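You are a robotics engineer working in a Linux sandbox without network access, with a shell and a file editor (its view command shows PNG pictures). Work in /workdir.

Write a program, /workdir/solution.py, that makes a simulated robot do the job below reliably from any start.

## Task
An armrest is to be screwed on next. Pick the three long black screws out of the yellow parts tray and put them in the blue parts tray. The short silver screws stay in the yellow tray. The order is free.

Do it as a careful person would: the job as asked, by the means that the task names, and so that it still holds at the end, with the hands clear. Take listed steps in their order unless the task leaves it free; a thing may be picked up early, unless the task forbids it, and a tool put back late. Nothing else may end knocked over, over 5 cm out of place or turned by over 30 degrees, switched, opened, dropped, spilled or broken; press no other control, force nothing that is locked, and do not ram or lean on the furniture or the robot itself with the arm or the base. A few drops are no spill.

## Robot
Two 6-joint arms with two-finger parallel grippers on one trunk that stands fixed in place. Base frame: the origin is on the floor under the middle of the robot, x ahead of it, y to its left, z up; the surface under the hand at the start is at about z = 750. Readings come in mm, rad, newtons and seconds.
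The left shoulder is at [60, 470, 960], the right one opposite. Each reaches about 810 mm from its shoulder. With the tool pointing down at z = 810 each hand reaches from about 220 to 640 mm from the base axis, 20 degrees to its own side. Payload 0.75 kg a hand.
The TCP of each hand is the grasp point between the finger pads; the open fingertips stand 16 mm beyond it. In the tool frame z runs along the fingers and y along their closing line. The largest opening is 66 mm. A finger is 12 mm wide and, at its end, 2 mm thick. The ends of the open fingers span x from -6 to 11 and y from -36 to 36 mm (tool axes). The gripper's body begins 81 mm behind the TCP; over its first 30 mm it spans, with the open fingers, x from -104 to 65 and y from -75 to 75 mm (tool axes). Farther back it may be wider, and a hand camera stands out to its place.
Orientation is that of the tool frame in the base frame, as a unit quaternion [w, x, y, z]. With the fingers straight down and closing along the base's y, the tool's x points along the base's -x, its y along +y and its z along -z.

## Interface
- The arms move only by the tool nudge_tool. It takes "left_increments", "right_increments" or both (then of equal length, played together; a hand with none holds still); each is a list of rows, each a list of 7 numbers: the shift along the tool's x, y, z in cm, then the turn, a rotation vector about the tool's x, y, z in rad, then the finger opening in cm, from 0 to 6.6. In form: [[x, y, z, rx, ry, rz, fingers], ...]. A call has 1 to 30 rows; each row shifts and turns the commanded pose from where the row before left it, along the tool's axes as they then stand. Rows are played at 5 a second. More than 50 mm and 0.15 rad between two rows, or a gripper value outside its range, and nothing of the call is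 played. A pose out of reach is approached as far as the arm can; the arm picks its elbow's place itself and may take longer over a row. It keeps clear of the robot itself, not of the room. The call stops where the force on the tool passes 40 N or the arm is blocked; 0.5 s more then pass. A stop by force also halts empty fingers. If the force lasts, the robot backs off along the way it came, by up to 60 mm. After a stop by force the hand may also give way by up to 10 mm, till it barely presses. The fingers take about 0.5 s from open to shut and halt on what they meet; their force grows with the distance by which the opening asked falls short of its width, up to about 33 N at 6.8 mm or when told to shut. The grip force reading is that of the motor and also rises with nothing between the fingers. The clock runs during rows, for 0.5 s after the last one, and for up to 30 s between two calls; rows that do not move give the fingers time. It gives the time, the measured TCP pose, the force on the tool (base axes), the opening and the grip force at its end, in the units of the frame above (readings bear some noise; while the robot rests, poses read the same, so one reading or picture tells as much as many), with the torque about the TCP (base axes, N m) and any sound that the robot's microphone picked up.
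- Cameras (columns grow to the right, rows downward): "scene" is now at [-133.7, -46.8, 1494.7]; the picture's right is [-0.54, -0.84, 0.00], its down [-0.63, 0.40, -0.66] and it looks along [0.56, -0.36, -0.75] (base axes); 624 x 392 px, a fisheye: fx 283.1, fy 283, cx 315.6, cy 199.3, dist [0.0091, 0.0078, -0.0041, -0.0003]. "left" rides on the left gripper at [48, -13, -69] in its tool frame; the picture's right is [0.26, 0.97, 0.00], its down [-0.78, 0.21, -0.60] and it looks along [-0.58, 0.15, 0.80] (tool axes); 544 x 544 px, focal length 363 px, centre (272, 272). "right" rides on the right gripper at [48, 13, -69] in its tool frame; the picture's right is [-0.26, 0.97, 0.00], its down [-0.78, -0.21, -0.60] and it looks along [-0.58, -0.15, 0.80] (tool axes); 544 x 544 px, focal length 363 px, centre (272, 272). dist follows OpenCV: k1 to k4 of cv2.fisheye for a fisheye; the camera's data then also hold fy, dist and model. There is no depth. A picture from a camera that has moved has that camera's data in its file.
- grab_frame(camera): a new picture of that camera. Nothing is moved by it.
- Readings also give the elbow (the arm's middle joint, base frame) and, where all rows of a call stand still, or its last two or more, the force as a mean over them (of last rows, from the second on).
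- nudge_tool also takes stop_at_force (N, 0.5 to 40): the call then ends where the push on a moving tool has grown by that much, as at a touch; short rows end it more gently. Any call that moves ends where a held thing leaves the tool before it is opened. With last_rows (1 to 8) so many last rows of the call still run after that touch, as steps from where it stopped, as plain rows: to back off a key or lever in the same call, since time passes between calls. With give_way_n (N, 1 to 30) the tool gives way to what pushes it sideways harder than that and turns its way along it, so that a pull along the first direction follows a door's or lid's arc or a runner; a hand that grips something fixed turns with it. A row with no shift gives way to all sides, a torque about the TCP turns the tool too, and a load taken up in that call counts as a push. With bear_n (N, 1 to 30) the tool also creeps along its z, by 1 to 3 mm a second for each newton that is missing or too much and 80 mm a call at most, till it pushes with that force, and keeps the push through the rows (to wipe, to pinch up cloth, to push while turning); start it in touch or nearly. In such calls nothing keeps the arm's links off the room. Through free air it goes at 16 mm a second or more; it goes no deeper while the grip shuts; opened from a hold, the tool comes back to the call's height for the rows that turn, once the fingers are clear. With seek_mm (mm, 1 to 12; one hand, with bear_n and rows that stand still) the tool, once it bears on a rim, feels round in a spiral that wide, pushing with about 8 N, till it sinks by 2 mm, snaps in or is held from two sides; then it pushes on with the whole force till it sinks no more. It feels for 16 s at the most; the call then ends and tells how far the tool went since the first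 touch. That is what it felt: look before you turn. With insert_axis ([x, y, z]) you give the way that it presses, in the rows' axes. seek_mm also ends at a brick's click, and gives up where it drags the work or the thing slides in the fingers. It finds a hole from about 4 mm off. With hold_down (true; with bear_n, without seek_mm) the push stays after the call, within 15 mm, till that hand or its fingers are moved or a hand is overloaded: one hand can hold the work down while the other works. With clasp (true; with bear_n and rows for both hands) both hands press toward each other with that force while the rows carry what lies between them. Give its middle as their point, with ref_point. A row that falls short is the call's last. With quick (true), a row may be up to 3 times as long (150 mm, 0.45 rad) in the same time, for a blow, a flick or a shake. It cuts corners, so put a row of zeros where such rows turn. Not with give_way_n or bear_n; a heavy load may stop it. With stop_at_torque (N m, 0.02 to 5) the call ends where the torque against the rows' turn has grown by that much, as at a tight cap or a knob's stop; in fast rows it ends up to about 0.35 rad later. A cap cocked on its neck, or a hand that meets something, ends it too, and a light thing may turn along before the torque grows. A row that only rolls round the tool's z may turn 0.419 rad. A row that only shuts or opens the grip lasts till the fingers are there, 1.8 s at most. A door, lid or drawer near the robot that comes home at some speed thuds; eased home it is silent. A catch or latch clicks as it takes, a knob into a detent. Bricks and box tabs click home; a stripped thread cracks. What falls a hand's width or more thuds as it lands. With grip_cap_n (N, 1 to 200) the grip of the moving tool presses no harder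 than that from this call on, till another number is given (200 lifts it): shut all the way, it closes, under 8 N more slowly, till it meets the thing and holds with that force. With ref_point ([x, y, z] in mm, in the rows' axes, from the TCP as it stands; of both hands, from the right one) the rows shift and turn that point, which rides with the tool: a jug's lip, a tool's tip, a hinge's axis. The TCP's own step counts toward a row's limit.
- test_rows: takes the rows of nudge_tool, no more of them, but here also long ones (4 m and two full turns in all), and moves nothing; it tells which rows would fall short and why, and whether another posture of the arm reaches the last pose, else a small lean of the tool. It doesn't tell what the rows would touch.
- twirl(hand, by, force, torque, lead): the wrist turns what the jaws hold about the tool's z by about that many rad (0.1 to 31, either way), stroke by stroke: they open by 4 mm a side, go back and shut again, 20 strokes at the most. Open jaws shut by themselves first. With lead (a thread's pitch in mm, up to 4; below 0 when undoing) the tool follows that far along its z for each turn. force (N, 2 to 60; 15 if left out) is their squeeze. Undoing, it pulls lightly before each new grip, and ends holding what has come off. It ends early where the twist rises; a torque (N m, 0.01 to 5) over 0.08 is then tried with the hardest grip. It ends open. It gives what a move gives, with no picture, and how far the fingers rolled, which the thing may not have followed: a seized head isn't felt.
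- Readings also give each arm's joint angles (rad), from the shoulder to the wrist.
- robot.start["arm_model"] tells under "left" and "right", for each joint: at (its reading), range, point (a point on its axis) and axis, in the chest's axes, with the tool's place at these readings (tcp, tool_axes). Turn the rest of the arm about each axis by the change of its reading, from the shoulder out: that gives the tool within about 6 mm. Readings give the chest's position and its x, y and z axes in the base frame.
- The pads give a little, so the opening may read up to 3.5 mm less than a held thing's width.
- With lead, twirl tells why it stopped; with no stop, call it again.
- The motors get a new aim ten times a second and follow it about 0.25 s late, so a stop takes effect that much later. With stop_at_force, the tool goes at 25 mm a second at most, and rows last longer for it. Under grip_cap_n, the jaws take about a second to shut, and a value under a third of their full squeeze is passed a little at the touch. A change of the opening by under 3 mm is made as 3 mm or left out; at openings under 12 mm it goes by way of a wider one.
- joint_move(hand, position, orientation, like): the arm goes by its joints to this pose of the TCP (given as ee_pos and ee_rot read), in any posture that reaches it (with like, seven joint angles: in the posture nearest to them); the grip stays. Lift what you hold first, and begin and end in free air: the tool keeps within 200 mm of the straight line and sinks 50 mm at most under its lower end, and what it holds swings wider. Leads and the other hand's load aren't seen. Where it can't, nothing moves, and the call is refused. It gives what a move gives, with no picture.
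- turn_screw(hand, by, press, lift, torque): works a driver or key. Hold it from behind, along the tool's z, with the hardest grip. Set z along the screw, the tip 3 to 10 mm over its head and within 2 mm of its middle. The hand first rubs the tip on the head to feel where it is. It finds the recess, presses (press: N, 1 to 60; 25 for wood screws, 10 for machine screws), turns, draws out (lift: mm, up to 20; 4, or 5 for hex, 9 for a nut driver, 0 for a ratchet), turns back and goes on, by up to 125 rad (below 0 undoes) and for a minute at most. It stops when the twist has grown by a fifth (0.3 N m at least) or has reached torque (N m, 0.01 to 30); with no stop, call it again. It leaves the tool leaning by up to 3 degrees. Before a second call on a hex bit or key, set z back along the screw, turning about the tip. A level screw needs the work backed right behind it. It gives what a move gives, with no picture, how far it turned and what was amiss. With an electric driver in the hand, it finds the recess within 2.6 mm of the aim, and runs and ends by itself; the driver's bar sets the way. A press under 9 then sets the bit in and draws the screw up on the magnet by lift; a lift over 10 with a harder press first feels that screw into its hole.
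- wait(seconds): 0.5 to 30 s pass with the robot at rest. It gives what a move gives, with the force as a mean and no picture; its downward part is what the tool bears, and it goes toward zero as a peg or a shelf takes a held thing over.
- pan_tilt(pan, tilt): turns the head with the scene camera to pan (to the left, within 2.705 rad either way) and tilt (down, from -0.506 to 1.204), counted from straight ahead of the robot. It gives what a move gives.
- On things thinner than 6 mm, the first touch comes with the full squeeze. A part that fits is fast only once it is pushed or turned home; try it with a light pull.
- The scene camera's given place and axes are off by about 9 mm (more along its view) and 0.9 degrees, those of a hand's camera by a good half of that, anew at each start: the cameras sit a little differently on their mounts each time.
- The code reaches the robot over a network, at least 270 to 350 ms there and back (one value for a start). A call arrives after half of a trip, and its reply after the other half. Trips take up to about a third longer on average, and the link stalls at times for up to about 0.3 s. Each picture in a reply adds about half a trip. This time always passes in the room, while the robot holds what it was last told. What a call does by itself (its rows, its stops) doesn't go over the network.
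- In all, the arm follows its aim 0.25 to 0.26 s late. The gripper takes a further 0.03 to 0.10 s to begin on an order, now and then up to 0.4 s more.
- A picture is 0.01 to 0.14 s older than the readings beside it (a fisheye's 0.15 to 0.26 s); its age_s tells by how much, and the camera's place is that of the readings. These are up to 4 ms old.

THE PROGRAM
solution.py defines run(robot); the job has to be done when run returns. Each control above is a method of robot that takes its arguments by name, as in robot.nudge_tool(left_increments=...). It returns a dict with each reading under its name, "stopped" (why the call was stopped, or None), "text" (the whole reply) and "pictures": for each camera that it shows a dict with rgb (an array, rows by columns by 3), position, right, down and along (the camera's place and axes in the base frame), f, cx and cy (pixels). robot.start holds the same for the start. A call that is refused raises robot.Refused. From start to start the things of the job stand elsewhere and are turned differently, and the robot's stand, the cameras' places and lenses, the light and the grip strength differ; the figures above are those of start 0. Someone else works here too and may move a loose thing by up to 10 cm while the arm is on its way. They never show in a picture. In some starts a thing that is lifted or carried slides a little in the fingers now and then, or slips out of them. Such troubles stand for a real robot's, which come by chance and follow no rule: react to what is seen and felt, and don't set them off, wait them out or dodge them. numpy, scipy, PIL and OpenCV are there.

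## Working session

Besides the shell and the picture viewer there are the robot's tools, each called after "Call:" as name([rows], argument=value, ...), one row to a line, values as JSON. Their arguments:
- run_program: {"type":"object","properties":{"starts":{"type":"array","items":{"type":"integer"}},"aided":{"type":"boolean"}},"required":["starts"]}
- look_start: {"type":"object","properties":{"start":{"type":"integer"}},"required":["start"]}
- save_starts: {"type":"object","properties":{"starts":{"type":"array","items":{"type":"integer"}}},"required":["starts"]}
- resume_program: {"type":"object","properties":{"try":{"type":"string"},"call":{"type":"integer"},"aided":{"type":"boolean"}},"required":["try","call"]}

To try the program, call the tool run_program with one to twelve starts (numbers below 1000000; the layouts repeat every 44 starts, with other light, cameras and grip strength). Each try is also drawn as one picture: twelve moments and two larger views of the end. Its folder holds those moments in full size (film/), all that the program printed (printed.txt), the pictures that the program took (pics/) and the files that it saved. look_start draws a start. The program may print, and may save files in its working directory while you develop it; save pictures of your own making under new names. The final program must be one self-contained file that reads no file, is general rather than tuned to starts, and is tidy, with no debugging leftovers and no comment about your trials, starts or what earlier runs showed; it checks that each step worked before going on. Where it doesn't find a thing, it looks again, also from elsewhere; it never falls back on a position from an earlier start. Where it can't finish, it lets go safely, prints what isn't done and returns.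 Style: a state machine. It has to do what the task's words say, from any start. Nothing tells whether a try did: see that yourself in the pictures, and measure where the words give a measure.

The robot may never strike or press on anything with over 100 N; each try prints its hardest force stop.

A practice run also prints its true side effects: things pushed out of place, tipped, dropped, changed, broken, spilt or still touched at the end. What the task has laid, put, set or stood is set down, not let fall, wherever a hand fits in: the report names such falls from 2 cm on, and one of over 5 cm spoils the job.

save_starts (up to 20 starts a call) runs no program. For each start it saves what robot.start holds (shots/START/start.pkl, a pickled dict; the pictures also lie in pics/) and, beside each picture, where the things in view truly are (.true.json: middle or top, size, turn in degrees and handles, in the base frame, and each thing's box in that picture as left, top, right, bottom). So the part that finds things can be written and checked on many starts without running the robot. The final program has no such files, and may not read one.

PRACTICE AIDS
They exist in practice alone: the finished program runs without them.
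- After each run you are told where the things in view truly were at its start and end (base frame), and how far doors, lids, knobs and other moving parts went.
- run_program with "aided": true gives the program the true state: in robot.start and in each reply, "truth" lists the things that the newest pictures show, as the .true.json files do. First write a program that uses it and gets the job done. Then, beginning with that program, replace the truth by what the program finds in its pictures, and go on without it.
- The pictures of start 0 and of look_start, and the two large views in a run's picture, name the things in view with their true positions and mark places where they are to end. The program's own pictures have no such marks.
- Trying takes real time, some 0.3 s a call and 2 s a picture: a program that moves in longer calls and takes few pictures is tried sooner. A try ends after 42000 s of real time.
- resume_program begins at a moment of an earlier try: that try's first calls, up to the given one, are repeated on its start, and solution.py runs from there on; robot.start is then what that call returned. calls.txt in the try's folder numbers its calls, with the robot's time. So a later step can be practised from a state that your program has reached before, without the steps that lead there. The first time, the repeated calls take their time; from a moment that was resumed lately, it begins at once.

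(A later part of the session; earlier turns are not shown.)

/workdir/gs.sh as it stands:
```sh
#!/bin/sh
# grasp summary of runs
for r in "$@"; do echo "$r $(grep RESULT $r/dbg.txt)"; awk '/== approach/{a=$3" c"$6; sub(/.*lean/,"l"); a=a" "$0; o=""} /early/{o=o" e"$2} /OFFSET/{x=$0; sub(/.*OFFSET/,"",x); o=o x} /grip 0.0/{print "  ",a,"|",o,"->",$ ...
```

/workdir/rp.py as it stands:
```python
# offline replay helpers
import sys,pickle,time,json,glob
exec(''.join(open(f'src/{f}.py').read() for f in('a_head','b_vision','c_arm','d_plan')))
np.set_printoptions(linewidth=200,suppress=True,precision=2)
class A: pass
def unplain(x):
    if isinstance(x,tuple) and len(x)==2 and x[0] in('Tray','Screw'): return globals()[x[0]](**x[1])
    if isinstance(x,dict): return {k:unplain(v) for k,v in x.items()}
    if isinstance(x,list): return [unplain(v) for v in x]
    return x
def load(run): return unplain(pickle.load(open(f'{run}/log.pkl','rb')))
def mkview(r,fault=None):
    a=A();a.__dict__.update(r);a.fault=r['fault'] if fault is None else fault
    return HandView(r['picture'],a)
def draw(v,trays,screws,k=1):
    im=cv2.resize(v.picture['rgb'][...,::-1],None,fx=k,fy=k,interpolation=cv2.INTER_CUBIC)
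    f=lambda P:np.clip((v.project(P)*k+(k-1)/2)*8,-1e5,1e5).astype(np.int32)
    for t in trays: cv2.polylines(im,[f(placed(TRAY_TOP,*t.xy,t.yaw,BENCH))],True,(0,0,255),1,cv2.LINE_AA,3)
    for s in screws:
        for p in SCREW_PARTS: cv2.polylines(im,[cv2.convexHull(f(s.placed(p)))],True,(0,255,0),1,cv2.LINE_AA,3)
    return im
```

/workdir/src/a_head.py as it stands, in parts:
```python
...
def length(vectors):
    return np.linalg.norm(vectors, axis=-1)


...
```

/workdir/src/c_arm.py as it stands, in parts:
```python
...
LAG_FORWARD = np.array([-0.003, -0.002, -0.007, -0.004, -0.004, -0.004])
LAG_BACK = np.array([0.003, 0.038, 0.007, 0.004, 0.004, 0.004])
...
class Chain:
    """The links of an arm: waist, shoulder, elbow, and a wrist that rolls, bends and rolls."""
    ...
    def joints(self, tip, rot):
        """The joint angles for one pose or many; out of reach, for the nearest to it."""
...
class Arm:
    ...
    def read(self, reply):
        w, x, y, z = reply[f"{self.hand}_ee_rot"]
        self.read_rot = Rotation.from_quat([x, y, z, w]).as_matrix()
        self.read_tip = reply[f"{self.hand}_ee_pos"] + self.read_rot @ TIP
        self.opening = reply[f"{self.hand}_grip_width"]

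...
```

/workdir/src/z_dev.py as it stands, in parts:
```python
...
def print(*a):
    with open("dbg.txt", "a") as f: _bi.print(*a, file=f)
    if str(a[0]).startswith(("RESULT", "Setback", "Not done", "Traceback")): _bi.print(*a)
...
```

```bash
cd /workdir && ./gs.sh runs/010_*; grep -E "fit yellow|^==" runs/010_start3/dbg.txt | cut -c1-150 | head -60
```

```text
runs/010_start1 RESULT done True setbacks 0 t 180.3
 left c2.8 l24 b-24 D574 o19 s0 a-4 g17 | e1.9 [ 0.1 2. -1.1] -> 4.9
 left c4.1 l12 b-4 D584 o23 s10 a19 g4 | e-0.8 [-2.5 -1.5 -1.9] -> 11.2
 left c4.3 l16 b-8 D579 o23 s11 a19 g6 | e0.2 [-0.8 -0.4 -1.8] -> 10.5
runs/010_start10 RESULT done True setbacks 0 t 165.6
 ! fit yellow FAILED
 left c6.4 l36 b-36 D577 o19 s0 a-6 g6 | e0.4 [-0.1 -0.4 -1.3] -> 5.0
 left c6.2 l24 b-7 D575 o23 s11 a10 g4 | [ 1.1 1.7 -0.2] -> 11.0
 left c10.2 l24 b-5 D577 o23 s11 a29 g4 | [ 0.2 -1.2 -0.4] -> 10.8
runs/010_start3 RESULT done True setbacks 0 t 347.3
 left c4.2 l32 b-32 D567 o19 s0 a-6 g10 | e3.0 [ 1.4 -0.1 0.1] -> 4.1
 ! track LOST
 ! track LOST
 left c5.5 l16 b-6 D580 o23 s11 a-0 g3 | e-0.0 [-3.3 0.5 -0.2] -> 11.4
 right c0.5 l4 b0 D523 o16 s-0 a0 g85 | e4.8 [ 0.9 0.6 -0. ] -> 4.9
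 left c7.0 l16 b-0 D582 o19 s11 a10 g2 | e-0.4 [ 1.6 -2.7 -2.6] -> 11.0
 right c0.5 l4 b1 D506 o16 s-0 a0 g104 | e1.3 [1.5 0. 0.1] -> 4.8
runs/010_start5 RESULT done True setbacks 1 t 203.7
 right c3.8 l32 b-3 D576 o19 s1 a10 g15 | e0.2 [ 0.3 -0.1 -1. ] -> 4.0
 right c5.1 l36 b34 D575 o23 s2 a0 g9 | e-0.3 [ 0.2 2. -0.9] -> 0.0
 ! Setback: the fingers shut on no screw.
 right c6.8 l36 b-36 D573 o19 s1 a-7 g7 | e-0.1 [ 0.2 -1.4 -0.8] -> 4.0
 right c15.9 l16 b1 D586 o23 s9 a-39 g-0 | [-0.3 -0.3 0.7] -> 10.6
== locate left t=0 
== count left t=7 
== seek left t=15 
      fit yellow [607.7  81.9] -45.9 tilt [ 0.5 -0.2] dz -1.5
== approach left t=19 cost 4.2 tip [613.8  89.6 760.2] lean 32 side -32 D 567 roll -1.0 open 19 s 0 askew -6 gap 10
== grasp left t=33 
== carry left t=36 
== set_down left t=42 cost 10.8 tip [ 417.  -156.3  761.5] lean 40 side -13 D 586 roll -0.3 open 18 s -307 askew 66 gap 2
== count left t=52 
== seek left t=61 
      fit yellow [607.4  82.4] -45.9 tilt [ 0.5 -0.3] dz -2.0
== approach left t=66 cost 5.5 tip [599.6 120.2 756.6] lean 16 side -6 D 580 roll -2.8 open 23 s 11 askew -0 gap 3
== grasp left t=90 
== carry left t=94 
== relay left t=96 
== set_down left t=101 cost 0.4 tip [312.3 -44.4 751.3] lean 8 side -6 D 543 roll -1.9 open 18 s -19 askew -74 gap 92
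== count left t=110 
== seek left t=113 
      fit yellow [607.5  82.9] -45.9 tilt [ 0.6 -0.3] dz -1.9
      fit yellow [604.8  84. ] -44.8 tilt [-1.8  0.8] dz 2.1
== approach right t=143 cost 0.5 tip [320.6 -37.3 750.4] lean 4 side 0 D 523 roll 0.2 open 16 s -0 askew 0 gap 85
== grasp right t=158 
== carry right t=165 
== set_down right t=171 cost 0.0 tip [ 418.4 -197.8  755. ] lean 0 side 0 D 454 roll 0.1 open 18 s 50 askew -15 gap 19
== count right t=181 
== seek right t=183 
      fit yellow [605.  82.] -44.2 tilt [-2.6  0.6] dz 1.5
      fit yellow [607.3  82.5] -45.9 tilt [ 0.5 -0.3] dz -1.7
== approach left t=209 cost 7.0 tip [572.3  95.9 755.4] lean 16 side -0 D 582 roll -0.4 open 19 s 11 askew 10 gap 2
== grasp left t=224 
== carry left t=227 
== relay left t=229 
== set_down left t=235 cost 0.2 tip [328.2 -42.7 751. ] lean 8 side -0 D 554 roll -0.4 open 18 s -206 askew 32 gap 95
== count left t=245 
== seek left t=254 
      fit yellow [607.7  85.6] -46.9 tilt [ 0.5 -0.2] dz -1.5
      fit yellow [606.1  86.9] -45.7 tilt [-1.7  0.6] dz 2.0
== approach right t=284 cost 0.5 tip [319.8 -38.5 750.5] lean 4 side 1 D 506 roll -1.6 open 16 s -0 askew 0 gap 104
== grasp right t=304 
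== carry right t=312 
== set_down right t=323 cost 1.0 tip [ 456.2 -179.5  755.7] lean 4 side 3 D 478 roll 1.2 open 18 s 181 askew 4 gap 12
== count right t=333 
== confirm right t=335 
      fit yellow [602.9  84.6] -45.8 tilt [-2.9  2.1] dz 4.6
== finish right t=341 
```

Call:
run_program(starts=[0,2,4,6,8,11,12,13,14,15,16,17])

```text
start 0: the program ran to its end; ended at 184 s after 73 calls; force stops 0; side effects: none; picture: runs/011_start0/film.png
truly, at the start (base frame, mm): long screw middle [505.0, -29.0, 759.0], turned -108.0 degrees; parts tray middle [291.0, -167.0, 763.0], turned -149.0 degrees; parts tray middle [520.0, -74.0, 763.0], turned -45.0 degrees; five-star base middle [799.0, -417.0, 789.0], turned -45.0 degrees; fifth twin wheel of the base middle [674.0, -648.0, 863.0], turned to -0.0 degrees (shut 0.0, open 360.0); fifth swivel hood of the base middle [669.0, -644.0, 845.0], turned to -0.0 degrees (shut 0.0, open 360.0)
truly, at the end (base frame, mm): long screw middle [274.0, -180.0, 759.0], turned -95.0 degrees; parts tray middle [287.0, -167.0, 763.0], turned -149.0 degrees; long screw middle [279.0, -144.0, 759.0], turned 69.0 degrees; long screw middle [305.0, -160.0, 759.0], turned -33.0 degrees; short screw middle [536.0, -113.0, 759.0], turned 137.0 degrees
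truly, parts that move: fifth twin wheel of the base turns from 0 (shut) to 360 (open) degrees: -0 at the start, -0 to -0 on the way, -0 at the end; fifth swivel hood of the base turns from 0 (shut) to 360 (open) degrees: -0 at the start, -0 to -0 on the way, -0 at the end; spares drawer slides from 0 (shut) to 360 (open) mm: 0 at the start, 0 to 0 on the way, 0 at the end; third swivel hood of the base turns from 0 (shut) to 360 (open) degrees: -0 at the start, -0 to -0 on the way, -0 at the end; third twin wheel of the base turns from 0 (shut) to 360 (open) degrees: 0 at the start, 0 to 0 on the way, 0 at the end; fourth swivel hood of the base turns from 0 (shut) to 360 (open) degrees: -0 at the start, -0 to -0 on the way, -0 at the end; fourth twin wheel of the base turns from 0 (shut) to 360 (open) degrees: 0 at the start, 0 to 0 on the way, 0 at the end
RESULT done True setbacks 0 t 184.1

start 2: the program ran to its end; ended at 188 s after 75 calls; force stops 0; side effects: none; picture: runs/011_start2/film.png
truly, at the start (base frame, mm): long screw middle [558.0, 10.0, 759.0], turned -108.0 degrees; parts tray middle [460.0, -132.0, 763.0], turned -153.0 degrees; long screw middle [579.0, -26.0, 759.0], turned -14.0 degrees; parts tray middle [573.0, -35.0, 763.0], turned -45.0 degrees; short screw middle [589.0, -72.0, 759.0], turned -138.0 degrees; short screw middle [615.0, -49.0, 759.0], turned 175.0 degrees
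truly, at the end (base frame, mm): long screw middle [444.0, -145.0, 759.0], turned -19.0 degrees; parts tray middle [460.0, -131.0, 763.0], turned -153.0 degrees; long screw middle [420.0, -127.0, 759.0], turned -94.0 degrees; long screw middle [476.0, -123.0, 759.0], turned -21.0 degrees
truly, parts that move: spares drawer slides from 0 (shut) to 360 (open) mm: 0 at the start, 0 to 0 on the way, 0 at the end; third swivel hood of the base turns from 0 (shut) to 360 (open) degrees: -0 at the start, -0 to -0 on the way, -0 at the end; third twin wheel of the base turns from 0 (shut) to 360 (open) degrees: 0 at the start, 0 to 0 on the way, 0 at the end; fourth swivel hood of the base turns from 0 (shut) to 360 (open) degrees: -0 at the start, -0 to -0 on the way, -0 at the end
RESULT done True setbacks 0 t 187.3

start 4: the program ran to its end; ended at 181 s after 76 calls; force stops 0; side effects: none; picture: runs/011_start4/film.png
truly, at the start (base frame, mm): long screw middle [493.0, 30.0, 759.0], turned -108.0 degrees; parts tray middle [409.0, -103.0, 763.0], turned -25.0 degrees; long screw middle [463.0, -1.0, 759.0], turned -61.0 degrees; long screw middle [514.0, -6.0, 759.0], turned -14.0 degrees; short screw middle [524.0, -52.0, 759.0], turned -138.0 degrees; parts tray middle [508.0, -16.0, 763.0], turned -45.0 degrees; short screw middle [550.0, -29.0, 759.0], turned 175.0 degrees
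truly, at the end (base frame, mm): long screw middle [420.0, -126.0, 759.0], turned 111.0 degrees; parts tray middle [408.0, -101.0, 763.0], turned -25.0 degrees; long screw middle [432.0, -95.0, 759.0], turned 5.0 degrees; long screw middle [396.0, -95.0, 759.0], turned 61.0 degrees
truly, parts that move: spares drawer slides from 0 (shut) to 360 (open) mm: 0 at the start, 0 to 0 on the way, 0 at the end
RESULT done True setbacks 0 t 181.2

start 6: the program ran to its end; ended at 163 s after 70 calls; force stops 0; side effects: none; picture: runs/011_start6/film.png
truly, at the start (base frame, mm): parts tray middle [406.0, -57.0, 763.0], turned 138.0 degrees; long screw middle [462.0, 45.0, 759.0], turned -61.0 degrees; parts tray middle [507.0, 30.0, 763.0], turned -45.0 degrees
truly, at the end (base frame, mm): long screw middle [424.0, -68.0, 759.0], turned -175.0 degrees; parts tray middle [403.0, -52.0, 763.0], turned 139.0 degrees; long screw middle [383.0, -20.0, 759.0], turned -88.0 degrees; long screw middle [391.0, -41.0, 759.0], turned -94.0 degrees
truly, parts that move: spares drawer slides from 0 (shut) to 360 (open) mm: 0 at the start, 0 to 0 on the way, 0 at the end; third swivel hood of the base turns from 0 (shut) to 360 (open) degrees: -0 at the start, -0 to -0 on the way, -0 at the end; third twin wheel of the base turns from 0 (shut) to 360 (open) degrees: 0 at the start, 0 to 0 on the way, 0 at the end
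RESULT done True setbacks 0 t 162.6

start 8: the program ran to its end; ended at 416 s after 168 calls; force stops 0; side effects: none; picture: runs/011_start8/film.png
truly, at the start (base frame, mm): long screw middle [542.0, 96.0, 759.0], turned -108.0 degrees; parts tray middle [479.0, -167.0, 763.0], turned -1.0 degrees; long screw middle [512.0, 65.0, 759.0], turned -61.0 degrees; long screw middle [564.0, 61.0, 759.0], turned -14.0 degrees; parts tray middle [557.0, 51.0, 763.0], turned -45.0 degrees; short screw middle [599.0, 37.0, 759.0], turned 175.0 degrees
truly, at the end (base frame, mm): long screw middle [485.0, -147.0, 759.0], turned -150.0 degrees; parts tray middle [480.0, -166.0, 763.0], turned -1.0 degrees; long screw middle [460.0, -167.0, 759.0], turned 10.0 degrees; long screw middle [503.0, -167.0, 759.0], turned 73.0 degrees
truly, parts that move: spares drawer slides from 0 (shut) to 360 (open) mm: 0 at the start, 0 to 0 on the way, 0 at the end; fifth swivel hood of the base turns from 0 (shut) to 360 (open) degrees: -0 at the start, -0 to -0 on the way, -0 at the end; fifth twin wheel of the base turns from 0 (shut) to 360 (open) degrees: -0 at the start, -0 to -0 on the way, -0 at the end
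RESULT done True setbacks 0 t 415.6

start 11: the program ran to its end; ended at 154 s after 71 calls; force stops 0; side effects: none; picture: runs/011_start11/film.png
truly, at the start (base frame, mm): long screw middle [456.0, -7.0, 759.0], turned -108.0 degrees; parts tray middle [361.0, -137.0, 763.0], turned 51.0 degrees; long screw middle [426.0, -38.0, 759.0], turned -61.0 degrees; parts tray middle [471.0, -52.0, 763.0], turned -45.0 degrees; short screw middle [488.0, -89.0, 759.0], turned -138.0 degrees
truly, at the end (base frame, mm): long screw middle [366.0, -134.0, 759.0], turned 30.0 degrees; parts tray middle [358.0, -140.0, 763.0], turned 51.0 degrees; long screw middle [374.0, -95.0, 759.0], turned -108.0 degrees; long screw middle [346.0, -156.0, 759.0], turned 119.0 degrees; short screw middle [483.0, -83.0, 759.0], turned -115.0 degrees
truly, parts that move: spares drawer slides from 0 (shut) to 360 (open) mm: 0 at the start, 0 to 0 on the way, 0 at the end
RESULT done True setbacks 0 t 154.3

start 12: the program ran to its end; ended at 192 s after 77 calls; force stops 0; side effects: none; picture: runs/011_start12/film.png
truly, at the start (base frame, mm): long screw middle [586.0, 123.0, 759.0], turned -108.0 degrees; parts tray middle [474.0, -113.0, 763.0], turned -96.0 degrees; long screw middle [556.0, 92.0, 759.0], turned -61.0 degrees; long screw middle [608.0, 88.0, 759.0], turned -14.0 degrees; parts tray middle [601.0, 78.0, 763.0], turned -45.0 degrees; short screw middle [643.0, 64.0, 759.0], turned 175.0 degrees
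truly, at the end (base frame, mm): parts tray middle [476.0, -115.0, 763.0], turned -96.0 degrees
truly, parts that move: spares drawer slides from 0 (shut) to 360 (open) mm: 0 at the start, 0 to 0 on the way, 0 at the end; third swivel hood of the base turns from 0 (shut) to 360 (open) degrees: -0 at the start, -0 to -0 on the way, -0 at the end; third twin wheel of the base turns from 0 (shut) to 360 (open) degrees: 0 at the start, 0 to 0 on the way, 0 at the end; fourth swivel hood of the base turns from 0 (shut) to 360 (open) degrees: -0 at the start, -0 to -0 on the way, -0 at the end
RESULT done True setbacks 0 t 191.5

start 13: the program ran to its end; ended at 198 s after 80 calls; force stops 0; side effects: none; picture: runs/011_start13/film.png
truly, at the start (base frame, mm): long screw middle [474.0, 94.0, 759.0], turned -108.0 degrees; parts tray middle [431.0, -90.0, 763.0], turned -144.0 degrees; long screw middle [444.0, 63.0, 759.0], turned -61.0 degrees; short screw middle [505.0, 13.0, 759.0], turned -138.0 degrees; parts tray middle [489.0, 49.0, 763.0], turned -45.0 degrees
truly, at the end (base frame, mm): long screw middle [428.0, -116.0, 759.0], turned -106.0 degrees; parts tray middle [431.0, -88.0, 763.0], turned -144.0 degrees; long screw middle [402.0, -88.0, 759.0], turned -93.0 degrees; long screw middle [446.0, -81.0, 759.0], turned -119.0 degrees
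truly, parts that move: spares drawer slides from 0 (shut) to 360 (open) mm: 0 at the start, 0 to 0 on the way, 0 at the end; third swivel hood of the base turns from 0 (shut) to 360 (open) degrees: -0 at the start, -0 to -0 on the way, -0 at the end
RESULT done True setbacks 0 t 197.4

start 14: the program ran to its end; ended at 486 s after 187 calls; force stops 0; side effects: screw tray was pushed out of place; picture: runs/011_start14/film.png
truly, at the start (base frame, mm): parts tray middle [400.0, -184.0, 763.0], turned -111.0 degrees; short screw middle [604.0, 27.0, 759.0], turned -138.0 degrees; parts tray middle [587.0, 64.0, 763.0], turned -45.0 degrees
truly, at the end (base frame, mm): long screw middle [396.0, -200.0, 759.0], turned -141.0 degrees; parts tray middle [400.0, -181.0, 763.0], turned -111.0 degrees
truly, parts that move: spares drawer slides from 0 (shut) to 360 (open) mm: 0 at the start, 0 to 0 on the way, 0 at the end; third swivel hood of the base turns from 0 (shut) to 360 (open) degrees: -0 at the start, -0 to -0 on the way, -0 at the end; third twin wheel of the base turns from 0 (shut) to 360 (open) degrees: 0 at the start, 0 to 0 on the way, 0 at the end; fourth swivel hood of the base turns from 0 (shut) to 360 (open) degrees: -0 at the start, -0 to -0 on the way, -0 at the end; fourth twin wheel of the base turns from 0 (shut) to 360 (open) degrees: 0 at the start, 0 to 0 on the way, 0 at the end
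Setback: the fingers shut on no screw.
Setback: the fingers shut on no screw.
Setback: the fingers shut on no screw.
Setback: the fingers shut on no screw.
Setback: the fingers shut on no screw.
Setback: the fingers shut on no screw.
RESULT done True setbacks 6 t 485.9

start 15: the program ran to its end; ended at 164 s after 72 calls; force stops 0; side effects: none; picture: runs/011_start15/film.png
truly, at the start (base frame, mm): long screw middle [567.0, 1.0, 759.0], turned -108.0 degrees; parts tray middle [411.0, -107.0, 763.0], turned 16.0 degrees; long screw middle [537.0, -30.0, 759.0], turned -61.0 degrees; long screw middle [589.0, -35.0, 759.0], turned -14.0 degrees; short screw middle [599.0, -81.0, 759.0], turned -138.0 degrees; parts tray middle [582.0, -45.0, 763.0], turned -45.0 degrees; short screw middle [624.0, -58.0, 759.0], turned 175.0 degrees
truly, at the end (base frame, mm): long screw middle [399.0, -110.0, 759.0], turned -111.0 degrees; parts tray middle [410.0, -104.0, 763.0], turned 16.0 degrees; long screw middle [401.0, -79.0, 759.0], turned 48.0 degrees; long screw middle [433.0, -101.0, 759.0], turned 21.0 degrees
truly, parts that move: spares drawer slides from 0 (shut) to 360 (open) mm: 0 at the start, 0 to 0 on the way, 0 at the end; third swivel hood of the base turns from 0 (shut) to 360 (open) degrees: -0 at the start, -0 to -0 on the way, -0 at the end; third twin wheel of the base turns from 0 (shut) to 360 (open) degrees: 0 at the start, 0 to 0 on the way, 0 at the end; fourth swivel hood of the base turns from 0 (shut) to 360 (open) degrees: -0 at the start, -0 to -0 on the way, -0 at the end
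RESULT done True setbacks 0 t 163.5

start 16: the program ran to its end; ended at 169 s after 73 calls; force stops 0; side effects: none; picture: runs/011_start16/film.png
truly, at the start (base frame, mm): long screw middle [460.0, -3.0, 759.0], turned -108.0 degrees; parts tray middle [286.0, -88.0, 763.0], turned 177.0 degrees; long screw middle [482.0, -39.0, 759.0], turned -14.0 degrees; short screw middle [492.0, -84.0, 759.0], turned -138.0 degrees; parts tray middle [475.0, -48.0, 763.0], turned -45.0 degrees; short screw middle [517.0, -62.0, 759.0], turned 175.0 degrees
truly, at the end (base frame, mm): long screw middle [308.0, -95.0, 759.0], turned -102.0 degrees; parts tray middle [285.0, -89.0, 763.0], turned 177.0 degrees; long screw middle [254.0, -65.0, 759.0], turned -94.0 degrees; long screw middle [269.0, -91.0, 759.0], turned 114.0 degrees; short screw middle [487.0, -77.0, 759.0], turned -136.0 degrees
truly, parts that move: spares drawer slides from 0 (shut) to 360 (open) mm: 0 at the start, 0 to 0 on the way, 0 at the end
RESULT done True setbacks 0 t 168.5

start 17: the program ran to its end; ended at 293 s after 119 calls; force stops 0; side effects: screw tray was pushed out of place; picture: runs/011_start17/film.png
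truly, at the start (base frame, mm): long screw middle [547.0, 84.0, 759.0], turned -108.0 degrees; parts tray middle [418.0, -155.0, 763.0], turned -158.0 degrees; long screw middle [517.0, 53.0, 759.0], turned -61.0 degrees; long screw middle [569.0, 49.0, 759.0], turned -14.0 degrees; parts tray middle [562.0, 39.0, 763.0], turned -45.0 degrees; short screw middle [579.0, 3.0, 759.0], turned -138.0 degrees; short screw middle [604.0, 25.0, 759.0], turned 175.0 degrees
truly, at the end (base frame, mm): long screw middle [430.0, -142.0, 759.0], turned 176.0 degrees; parts tray middle [393.0, -165.0, 763.0], turned -147.0 degrees; long screw middle [348.0, -168.0, 759.0], turned 62.0 degrees; long screw middle [394.0, -167.0, 759.0], turned 78.0 degrees
truly, parts that move: spares drawer slides from 0 (shut) to 360 (open) mm: 0 at the start, 0 to 0 on the way, 0 at the end; third swivel hood of the base turns from 0 (shut) to 360 (open) degrees: -0 at the start, -0 to -0 on the way, -0 at the end; third twin wheel of the base turns from 0 (shut) to 360 (open) degrees: 0 at the start, 0 to 0 on the way, 0 at the end; fifth swivel hood of the base turns from 0 (shut) to 360 (open) degrees: -0 at the start, -0 to -0 on the way, -0 at the end; fifth twin wheel of the base turns from 0 (shut) to 360 (open) degrees: -0 at the start, -0 to -0 on the way, -0 at the end
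Setback: the screw slipped out of the fingers.
RESULT done True setbacks 1 t 293.0
```

```bash
cd /workdir && ./gs.sh runs/011_start14 runs/011_start17; grep -E "fit yellow|fit blue|Setb" runs/011_start14/dbg.txt | cut -c1-70 | awk '{printf "%s; ", $0} END{print ""}' | sed 's/  */ /g'; echo; grep -E "fit yellow|fit blue|Setb|spot" runs/011_start17/dbg.txt | cut -c1-70 | awk '{printf "%s; ", $0} END{print ""}' | sed 's/  */ /g'; cat runs/011_start14/printed.txt | head; ls runs/011_start14
```

```text
runs/011_start14 RESULT done True setbacks 6 t 485.9
 ! fit blue FAILED
 ! fit blue FAILED
 ! fit yellow FAILED
 left c3.8 l32 b-32 D564 o19 s0 a-6 g10 | e1.3 [ 1.2 -0.1 -0.2] -> 4.9
 ! fit yellow FAILED
 right c11.4 l44 b44 D575 o19 s1 a7 g2 | [-0.3 -0.1 0.7] -> 0.0
 ! Setback: the fingers shut on no screw.
 right c12.0 l44 b-43 D578 o19 s2 a-3 g3 | [-0.7 -1.1 4.6] -> 0.0
 ! Setback: the fingers shut on no screw.
 left c4.5 l16 b-0 D577 o23 s11 a20 g4 | [0.6 1.7 0. ] -> 11.1
 right c9.0 l44 b44 D558 o23 s0 a14 g4 | [ 0.2 -0.2 0.7] -> 0.0
 ! Setback: the fingers shut on no screw.
 right c16.4 l44 b44 D556 o23 s2 a1 g1 | [-1.9 -0.1 1. ] -> 0.0
 ! Setback: the fingers shut on no screw.
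 ! fit yellow FAILED
 right c18.0 l40 b-40 D556 o23 s2 a10 g1 | [-3. -0.4 -0.9] -> 0.0
 ! Setback: the fingers shut on no screw.
 right c14.5 l44 b40 D551 o23 s2 a12 g0 | [-1.3 0.7 2.3] -> 0.0
 ! Setback: the fingers shut on no screw.
 right c15.6 l40 b-39 D556 o23 s2 a-1 g0 | [-2.1 -0.6 0.3] -> 4.3
runs/011_start17 RESULT done True setbacks 1 t 293.0
 ! fit yellow FAILED
 right c5.8 l40 b-0 D584 o19 s-2 a-10 g4 | e-0.5 [ 1.3 -0.9 -1.5] -> 4.3
 ! fit yellow FAILED
 right c2.3 l28 b15 D552 o23 s-2 a-4 g6 | e1.9 [1.3 0.2 0.4] -> 4.3
 ! STOP stopped in row 8 (right hand): the held thing left the tool; the commanded pose is now the measured on
 ! Setback: the screw slipped out of the fingers.
 ! track LOST
 right c2.1 l32 b-2 D566 o16 s1 a0 g14 | e-0.9 e-3.5 [ 3.2 -0.6 -1.7] -> 5.1
 right c2.2 l24 b9 D562 o23 s6 a3 g5 | e9.4 [ 4.1 -2.7 2. ] e2.5 [ 1.7 -1.5 0.3] -> 11.3
 fit blue FAILED; fit blue FAILED; fit blue [ 396.5 -187.5] 66.0 tilt [0.9 1.8] dz -1.2; fit yellow FAILED; fit yellow [585.2 56.3] -47.6 tilt [-1. 2.7] dz -1.8; fit blue [ 390.6 -192.7] 66.5 tilt [0.3 3.8] dz -0.3; fit yellow FAILED; fit yellow [549. 27.4] -44.5 tilt [-0.6 3. ] dz -1.2; fit yellow [549.3 23.9] -44.3 tilt [-1. 3.2] dz -1.0; fit blue [ 398.3 -188. ] 68.7 tilt [ 1.1 -2.2] dz 1.0; fit yellow [554.4 27.2] -41.8 tilt [ 0.7 -1.7] dz 4.5; Setback: the fingers shut on no screw.; fit blue [ 399.9 -189.3] 68.5 tilt [ 1.3 -1.9] dz 1.0; fit yellow [550.2 21.7] -41.6 tilt [ 0.7 -1.4] dz 5.4; Setback: the fingers shut on no screw.; fit blue [ 401.8 -188. ] 68.5 tilt [ 1.5 -1.7] dz 1.8; fit yellow [547.5 17.6] -41.0 tilt [ 1. -1.] dz 5.3; fit blue [ 390.9 -192.7] 66.4 tilt [0.2 3.8] dz -0.4; fit yellow [542.3 13.9] -43.2 tilt [-1. 3.2] dz -0.7; fit blue [ 390. -192.2] 66.5 tilt [0.3 3.9] dz -0.1; fit yellow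 [525.7 11.1] -30.5 tilt [-0.3 3. ] dz -1.0; fit blue [ 400.2 -189.9] 68.7 tilt [ 1.2 -2.5] dz 0.1; fit yellow [530.5 12.1] -27.9 tilt [ 0.8 -1.8] dz 3.9; Setback: the fingers shut on no screw.; fit blue [ 399.6 -189.5] 68.7 tilt [ 1.2 -2.3] dz 0.6; fit yellow [529.8 6.7] -28.1 tilt [ 1. -1.8] dz 4.2; Setback: the fingers shut on no screw.; fit blue [ 400. -189.8] 68.7 tilt [ 1.6 -2.1] dz 0.0; fit blue [ 399.8 -188.2] 68.6 tilt [ 1.2 -1.8] dz 1.3; fit yellow FAILED; fit yellow [525.7 2.1] -28.0 tilt [ 0.6 -1.5] dz 3.8; Setback: the fingers shut on no screw.; fit blue [ 401.4 -187.4] 68.6 tilt [ 1.6 -1.7] dz 1.6; fit yellow [523.6 2. ] -31.4 tilt [ 0.8 -0.9] dz 4.6; Setback: the fingers shut on no screw.; fit blue [ 399.6 -188.6] 68.6 tilt [ 1.5 -2.1] dz 1.0; fit yellow [520.3 0.3] -32.2 tilt [ 0.8 -1.9] dz 3.5; fit blue [ 401.3 -187.4] 68.6 tilt [ 1.3 -1.4] dz 1.3; fit yellow [514.7 -5.4] -31.0 tilt [ 0.7 -0.8] dz 4.7; 

 spot yellow [535. 21.] -45 share 0.95 ; spot blue [ 400. -168.] 20 share 0.88 ; fit blue [ 414.8 -159.6] 20.9 tilt [-1.4 1.7] dz 1.7; fit yellow FAILED; spot yellow [562. 36.] -45 share 0.80 off 31 0; fit yellow [560.8 33.1] -45.8 tilt [-2.9 1.6] dz 2.1; fit blue [ 418.8 -159. ] 12.8 tilt [-4.5 -2.8] dz 0.4; fit yellow [566.6 22. ] -52.7 tilt [-5.7 -5. ] dz -1.3; spot blue [ 427.8 -171. ] 23 share 0.41 off 15 10; spot blue [ 406.8 -180. ] 23 share 0.38 off 23 0; spot blue [ 409.8 -180. ] 23 share 0.46 off 3 0; fit blue [ 403.5 -161.9] 22.9 tilt [-5.2 -3.6] dz -0.4; fit yellow FAILED; spot yellow [482.6 -37. ] -103 share 0.88 off 105 -50; fit yellow [484.3 -36.4] -102.3 tilt [-5.3 -5.4] dz -2.3; fit yellow [485.4 -42.6] -102.7 tilt [-4.3 -4.1] dz -3.2; Setback: the screw slipped out of the fingers.; fit blue [ 394.4 -170.7] 23.0 tilt [-4. -3.6] dz -1.8;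 fit yellow [483.7 -39.6] -102.4 tilt [-4.5 -4.3] dz -2.5; fit yellow [487.6 -32.5] -101.9 tilt [-4.2 -4.6] dz -2.7; spot blue [ 406.4 -161.7] 23 share 0.49 off 15 0; spot blue [ 403.4 -158.7] 23 share 0.44 off 4 0; fit blue [ 387.9 -170.9] 23.4 tilt [-4. -3.2] dz -1.7; fit yellow [483.3 -40.8] -102.5 tilt [-4.3 -4. ] dz -2.2; spot blue [ 390.9 -173.9] 23 share 0.34 off 4 0; fit blue [ 391.5 -172.1] 23.5 tilt [-4.2 -3.1] dz -1.9; fit yellow [484.6 -30.6] -103.4 tilt [-4.4 -4.1] dz -1.9; 
Setback: the fingers shut on no screw.
Setback: the fingers shut on no screw.
Setback: the fingers shut on no screw.
Setback: the fingers shut on no screw.
Setback: the fingers shut on no screw.
Setback: the fingers shut on no screw.
RESULT done True setbacks 6 t 485.9
calls.txt
dbg.txt
film
film.png
log.pkl
ov0.jpg
ov1.jpg
pics
printed.txt
solution.py
```

```bash
cd /workdir && sed -n 1,125p runs/011_start17/dbg.txt | cut -c1-150
```

```text
== locate left t=0 
   mv z1005 D384 err(r,t,z) [-3.4  1.2  6.7] rot 1.7 lag38 F[13 -2  5]
   mv z1005 D384 err(r,t,z) [-2.7 -1.3  6.6] rot 1.5 lag38 F[14  4  5]
      spot yellow [535.  21.] -45 share 0.95 
      spot blue [ 400. -168.] 20 share 0.88 
== count left t=6 
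   mv z865 D564 err(r,t,z) [-1.2  1.3  4.9] rot 0.3 lag-2 F[-10  24  -1]
   camera [ 3.4  0.1 -7. ]
   look#0
      fit blue [ 414.8 -159.6] 20.9 tilt [-1.4  1.7] dz 1.7
      screws
== seek left t=14 
   mv z864 D559 err(r,t,z) [0.7 0.3 1.8] rot 0.5 lag-2 F[-12  12   1]
   look#1
      fit yellow FAILED
      spot yellow [562.  36.] -45 share 0.80 off 31 0
      fit yellow [560.8  33.1] -45.8 tilt [-2.9  1.6] dz 2.1
      screws [566.9  41.5] 41 [514.6  48.6] -5 [546.   80.6] -53
      silver [574.1  -2.9] [602.2  21.8]
      option left 10.9
      option right 7.0
   mv z1005 D384 err(r,t,z) [-4.5 -3.9  3.3] rot 1.1 lag38 F[10 -4  0]
   mv z876 D461 err(r,t,z) [ 0.3 -0.1  4.9] rot 0.7 lag-2 F[-11 -11   0]
   camera [-5.5  1.9  4.6]
   look#2
      fit blue [ 418.8 -159. ] 12.8 tilt [-4.5 -2.8] dz 0.4
      screws
   mv z875 D557 err(r,t,z) [2.  1.5 2.2] rot 0.2 lag-2 F[-15 -17   0]
   look#3
      fit yellow [566.6  22. ] -52.7 tilt [-5.7 -5. ] dz -1.3
      screws [557.1  70.5] -60 [573.2  29.4] 34 [522.2  42.5] -13
      silver [574.9 -15.8] [610.6  11. ] [608.1  12. ]
      option right 5.9
== approach right t=38 cost 5.8 tip [571.4  28.1 757.2] lean 40 side -0 D 584 roll -2.4 open 19 s -2 askew -10 gap 4
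   mv z821 D535 err(r,t,z) [-1.4 -2.  -2.2] rot 0.4 lag-2 F[-1 -2  5]
   mv z795 D554 err(r,t,z) [-0.6 -0.5  0.2] rot 0.2 lag-2 F[-18 -18   4]
   look#4
      track [ 1.6 -0.8] -1
   mv z771 D574 err(r,t,z) [-0.2  0.8 -1.4] rot 0.4 lag-2 F[-19 -20   5]
   look#5
      track [-0.7  2.9] -0
   mv z757 D588 err(r,t,z) [ 0.4  1.1 -2. ] rot 0.4 lag-9 F[-7 -8  7] TOUCH
   early -0.5 bias 0.0
   look#6
      track [-0.9  1.9] 2
   OFFSET [ 1.3 -0.9 -1.5]
== grasp right t=64 
   grip 0.0 -> 4.3 sway 0.3 z 755.1 F[-20 -22   6]
== carry right t=67 
   mv z790 D589 err(r,t,z) [-0.1 -0.  -6.5] rot 0.5 lag38 F[ 0  0 -9]
   mv z795 D340 err(r,t,z) [0.7 0.5 3.4] rot 0.7 lag38 F[ 8  6 -9]
   look#7
      spot blue [ 427.8 -171. ] 23 share 0.41 off 15 10
   mv z795 D342 err(r,t,z) [0.8 2.2 4.7] rot 1.0 lag38 F[ 8  8 -8]
   look#8
      spot blue [ 406.8 -180. ] 23 share 0.38 off 23 0
   mv z796 D336 err(r,t,z) [-0.1  0.8  3.3] rot 0.6 lag38 F[  6   7 -11]
   look#9
      spot blue [ 409.8 -180. ] 23 share 0.46 off 3 0
== set_down right t=103 cost 1.4 tip [ 402.  -180.9  760.2] lean 28 side -5 D 352 roll -1.5 open 18 s -259 askew -24 gap 16
   mv z774 D345 err(r,t,z) [ 0.4  1.  -0.1] rot 0.8 lag-2 F[-8 -7  7]
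   mv z761 D352 err(r,t,z) [ 0.2  0.8 -1.3] rot 0.2 lag-13 F[-7 -6 10] TOUCH
   grip 14.0 -> 14.0 sway 0.0 z 757.8 F[-10  -8   3]
   mv z821 D354 err(r,t,z) [2.3 1.2 4.2] rot 0.4 lag38 F[ 4  2 -7]
== count right t=113 
   mv z882 D475 err(r,t,z) [0.2 0.9 0.2] rot 0.5 lag-2 F[-15  -9  -2]
   look#10
      fit blue [ 403.5 -161.9] 22.9 tilt [-5.2 -3.6] dz -0.4
      screws [ 400.5 -164. ] 13
== seek right t=116 
   mv z872 D568 err(r,t,z) [-0.2  0.  -2. ] rot 0.7 lag-2 F[-13 -13   1]
   look#11
      fit yellow FAILED
      spot yellow [482.6 -37. ] -103 share 0.88 off 105 -50
      fit yellow [484.3 -36.4] -102.3 tilt [-5.3 -5.4] dz -2.3
   mv z879 D556 err(r,t,z) [-0.7  1.3 -1.9] rot 0.4 lag38 F[18 18 -3]
   look#12
      fit yellow [485.4 -42.6] -102.7 tilt [-4.3 -4.1] dz -3.2
      screws [474.    6.4] -62 [518.3  -2.5] -110
      silver [499.4 -83.4] [463.6 -72.7]
      option left 14.3
      option right 2.4
== approach right t=132 cost 2.3 tip [517.7  -0.  759.4] lean 28 side 15 D 552 roll 2.5 open 23 s -2 askew -4 gap 6
   mv z823 D521 err(r,t,z) [-2.   1.6  1.3] rot 0.3 lag-2 F[3 3 6]
   mv z797 D532 err(r,t,z) [ 0.8 -2.1 -1.2] rot 0.5 lag-2 F[-15 -15   4]
   look#13
      track [4.3 4.3] -1
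   mv z773 D551 err(r,t,z) [-0.8  0.9 -0.5] rot 0.2 lag-2 F[-17 -16   4]
   look#14
      track [-1.7  1. ] -0
   mv z759 D558 err(r,t,z) [1.  0.4 0.4] rot 0.4 lag-10 F[-18 -18   7] TOUCH
   early 1.9 bias 0.4
   look#15
      track [1.1 2.1] -0
   OFFSET [1.3 0.2 0.4]
== grasp right t=144 
   grip 0.0 -> 4.3 sway -8.3 z 759.6 F[ -8 -11   6]
== carry right t=148 
   mv z790 D560 err(r,t,z) [-0.9  1.  -5.2] rot 0.2 lag38 F[  0   1 -10]
   STOP stopped in row 8 (right hand): the held thing left the tool; the commanded pose is now the measured one
Setback: the screw slipped out of the fingers.
== count right t=153 
   mv z821 D471 err(r,t,z) [ 2.2 -1.3  7.6] rot 0.9 lag38 F[ 6  5 -8]
   mv z880 D439 err(r,t,z) [ 0.6 -0.5  7.2] rot 1.4 lag38 F[13 11 -4]
   look#16
      fit blue [ 394.4 -170.7] 23.0 tilt [-4.  -3.6] dz -1.8
      screws [ 392.1 -173.6] 12
== seek right t=157 
   mv z880 D544 err(r,t,z) [-0.9  0.4  6.3] rot 0.9 lag-2 F[-14 -16  -2]
   look#17
      fit yellow [483.7 -39.6] -102.4 tilt [-4.5 -4.3] dz -2.5
      screws [470.3   8.4] -68 [494.4 -45.8] -19
      silver [497.4 -80.7] [461.6 -70. ]
   mv z886 D559 err(r,t,z) [1.2 0.2 0.5] rot 0.4 lag-2 F[-18 -16  -3]
   look#18
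      fit yellow [487.6 -32.5] -101.9 tilt [-4.2 -4.6] dz -2.7
      screws [498.  -38.5] -19 [473.6  15.5] -68
      silver [501.9 -72.3] [466.3 -63.2]
      option left 9.4
      option right 2.2
== approach right t=175 cost 2.1 tip [499.1 -38.8 757. ] lean 32 side -2 D 566 roll -1.6 open 16 s 1 askew 0 gap 14
   mv z821 D555 err(r,t,z) [ 1.3 -0.6  1.6] rot 0.4 lag-2 F[4 4 6]
   mv z795 D558 err(r,t,z) [ 1.  -0.3  0.3] rot 0.3 lag-2 F[-11 -14   4]
   look#19
      track [-6.9 -7.6] -3
```

View /workdir/runs/011_start17/ov0.jpg

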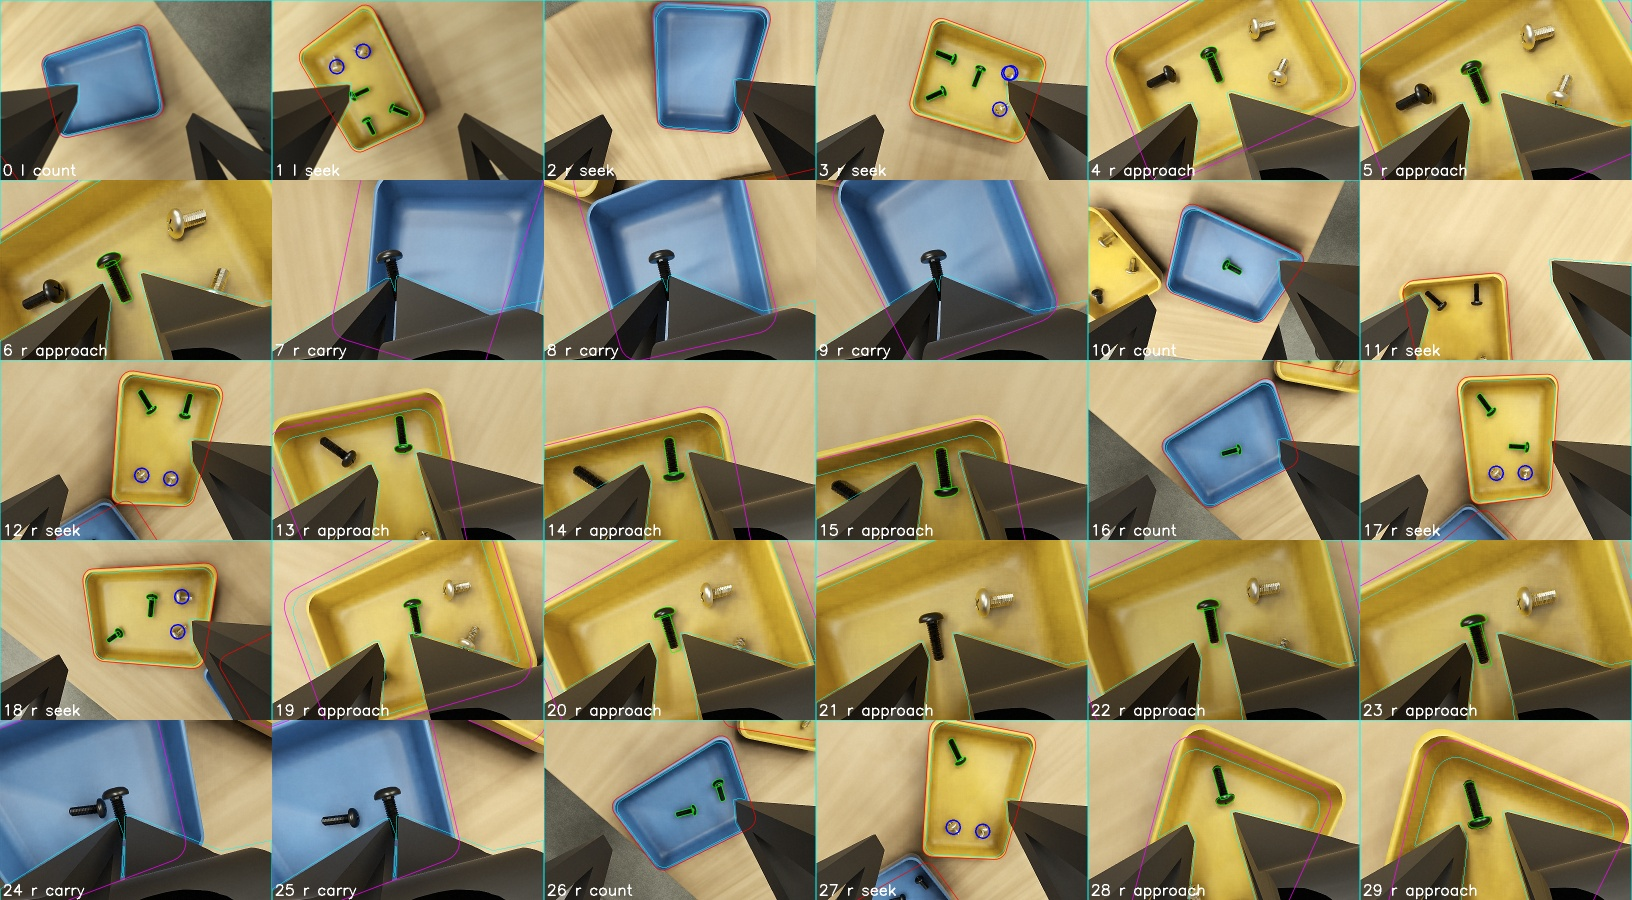

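```bash
cd /workdir && cat > t16.py <<'EOF'
exec(open('rp.py').read())
import matplotlib; matplotlib.use('Agg')
import matplotlib.pyplot as plt
st=pickle.load(open(sorted(glob.glob('shots/*/start.pkl'))[0],'rb'))
ch={h:Chain(st,h) for h in('left','right')}
fig,ax=plt.subplots(2,3,figsize=(15,8))
for k,run in enumerate(sorted(glob.glob('runs/01[01]_*'))):
    L=load(run);R=[]
    for h,tip,rot,t2,r2,lag,press in L['moves']:
        if press: continue
        c=ch[h];q=c.joints(tip,rot);q2=c.joints(t2,r2)
        w=tip-rot@c.hand-c.shoulder
        R.append([length(w[:2]),length((tip-c.shoulder)[:2]),*(q2-q+lag)[:3],*lag[:3],h=='left'])
    R=np.array(R)
    for j in range(3):
        for row,m in enumerate((R[:,5+j]>=LAG_BACK[j]-1e-6,R[:,5+j]<=LAG_FORWARD[j]+1e-6)):
            for hand,mk in((1,'.'),(0,'x')):
                mm=m&(R[:,8]==hand)
                ax[row,j].plot(R[mm,0],R[mm,2+j]*1000,mk,color=plt.cm.tab20(k),ms=5)
for a in ax.ravel(): a.grid()
plt.tight_layout();plt.savefig('a.png',dpi=90)
EOF
python t16.py
```

```text
Traceback (most recent call last):
  File "/workdir/t16.py", line 2, in <module>
    import matplotlib; matplotlib.use('Agg')
    ^^^^^^^^^^^^^^^^^
ModuleNotFoundError: No module named 'matplotlib'
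```

```bash
cd /workdir && cat > t16.py <<'EOF'
exec(open('rp.py').read())
st=pickle.load(open(sorted(glob.glob('shots/*/start.pkl'))[0],'rb'))
ch={h:Chain(st,h) for h in('left','right')}
R=[]
for k,run in enumerate(sorted(glob.glob(sys.argv[1]))):
    L=load(run)
    for h,tip,rot,t2,r2,lag,press in L['moves']:
        if press: continue
        c=ch[h];q=c.joints(tip,rot);q2=c.joints(t2,r2)
        w=tip-rot@c.hand-c.shoulder
        R.append([length(w[:2]),length((tip-c.shoulder)[:2]),*(q2-q+lag)[:3],*lag[:3],h=='left',k,q[1],q[2]])
R=np.array(R)
for j in (1,2,0):
  for name,m in (('back',R[:,5+j]>=LAG_BACK[j]-1e-6),('fwd',R[:,5+j]<=LAG_FORWARD[j]+1e-6)):
    print('joint',j,name,end=': ')
    for lo in range(250,600,50):
        mm=m&(R[:,0]>=lo)&(R[:,0]<lo+50)
        if mm.sum()>3: print(f"{lo}: {np.median(R[mm,2+j])*1000:.0f}±{np.std(R[mm,2+j])*1000:.0f}({mm.sum()})",end='  ')
    print()
m=(R[:,6]>=LAG_BACK[1]-1e-6)&(R[:,0]>520)
print([ (int(k),h,round(np.median(R[mm,3])*1000),round(np.std(R[mm,3])*1000),int(mm.sum())) for k in np.unique(R[:,9]) for h in (0,1) for mm in [m&(R[:,9]==k)&(R[:,8]==h)] if mm.sum()>1])
EOF
python t16.py 'runs/01[01]_*'; grep -A2 "== carry" runs/01[01]_*/dbg.txt | grep "mv z790" | sed 's/runs\/01._start//; s/dbg.txt-  *mv z790//; s/err(r,t,z)//; s/rot.*//' | awk '{printf "%s;", $0} END{print ""}' | sed 's/  */ /g'
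```

```text
joint 1 back: 250: 13±4(66)  300: 27±1(7)  350: 27±2(6)  400: 32±5(39)  450: 36±5(39)  500: 41±4(61)  550: 45±6(98)  
joint 1 fwd: 300: -5±3(4)  400: -8±4(21)  450: -6±4(20)  500: -2±4(174)  550: -1±4(154)  
joint 2 back: 250: 17±5(4)  300: 9±3(5)  350: 7±3(6)  400: 10±5(37)  450: 8±5(38)  500: 6±8(172)  550: 5±8(230)  
joint 2 fwd: 250: -1±6(60)  300: -1±3(5)  400: -4±6(22)  450: -5±5(21)  500: -5±7(71)  550: -8±9(18)  
joint 0 back: 250: -4±5(34)  300: 5±3(4)  350: 3±3(4)  400: 2±3(15)  450: 2±2(18)  500: 2±2(120)  550: 3±1(79)  
joint 0 fwd: 250: 6±5(34)  300: -2±2(6)  400: -3±2(34)  450: -3±2(29)  500: -2±2(110)  550: -2±2(111)  
[(0, 1, 42, 4, 13), (1, 1, 46, 5, 13), (2, 1, 40, 6, 14), (3, 0, 38, 5, 6), (4, 0, 43, 3, 4), (5, 0, 50, 5, 3), (6, 1, 42, 3, 12), (7, 1, 43, 5, 13), (8, 0, 44, 5, 8), (8, 1, 49, 5, 9), (9, 0, 54, 6, 3), (10, 0, 35, 3, 3), (11, 0, 45, 5, 9), (12, 0, 49, 5, 3), (13, 0, 52, 5, 3), (14, 1, 41, 4, 11), (15, 0, 42, 5, 7), (15, 1, 40, 5, 13)]
1/ D572 [-1.4 1.2 -6. ] ;1/ D581 [-3.3 -0.2 -7.6] ;1/ D578 [ 0.8 0.8 -1.8] ;10/ D583 [-0.1 -1. -3.1] ;10/ D580 [ 0.1 1.4 -3.4] ;10/ D581 [-1.5 0.1 -6.8] ;3/ D570 [ 0.3 -0.2 -1.8] ;3/ D582 [ 1.8 -0.1 -1.4] ;3/ D529 [ 0.3 1.3 -1.1] ;3/ D580 [-0.4 1.7 -3.7] ;3/ D511 [ 0.1 2.9 -0.2] ;5/ D578 [-0.8 0.3 -3.8] ;5/ D574 [-0. -0.3 -3.6] ;5/ D586 [-0.7 0.9 1.6] ;0/ D551 [ 0.1 0.3 -1.5] ;0/ D560 [-0.4 -0.3 -2.9] ;0/ D574 [1.3 0.2 0.5] ;11/ D573 [-0.3 0.7 -3.4] ;11/ D562 [-1.2 0.1 -4.3] ;11/ D564 [-0.5 -0.6 -2. ] ;12/ D564 [-2. -1.5 -5.1] ;12/ D573 [-1.5 -2.9 -5.3] ;12/ D566 [-0.4 0.8 -4. ] ;13/ D556 [-0.6 0.8 -3.6] ;13/ D556 [-0.9 -0.2 -5.2] ;13/ D545 [-0.4 -0.9 -2. ] ;14/ D564 [-2.2 0.1 -7.2] ;14/ D577 [-1. -0.2 -7.6] ;14/ D555 [-2. 0.7 -4.2] ;15/ D578 [-0.5 1.8 -6.1] ;15/ D579 [-0.3 0. -5. ] ;15/ D577 [-0.8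 0.4 -2.5] ;16/ D562 [-0. 0.7 0.2] ;16/ D561 [-1. -0.4 -0.8] ;16/ D566 [-2.1 1.1 -2.3] ;17/ D589 [-0.1 -0. -6.5] ;17/ D560 [-0.9 1. -5.2] ;17/ D556 [-1.6 0.3 -4.6] ;17/ D574 [-2.1 0.5 -7.3] ;2/ D571 [-0.1 -0.4 -2.9] ;2/ D581 [-0.2 0.1 -5.4] ;2/ D579 [-1. -1.1 -5.6] ;4/ D555 [-0.2 -1.3 -2.8] ;4/ D569 [-0.2 -1.4 -5.8] ;4/ D582 [-0. 0.8 -2.9] ;6/ D552 [ 1.1 0.6 -0.7] ;6/ D563 [-1.4 -0.9 -0.6] ;6/ D567 [-0.9 -0.2 -2.5] ;8/ D563 [0.5 0.4 0.6] ;8/ D570 [-1.2 -1.1 -3.4] ;8/ D556 [-0.5 -0.6 -3.9] ;8/ D567 [-0.4 -0.9 -2.6] ;8/ D548 [-1.2 1.2 -2. ] ;8/ D571 [ 2.3 -1.8 -1.3] ;
```

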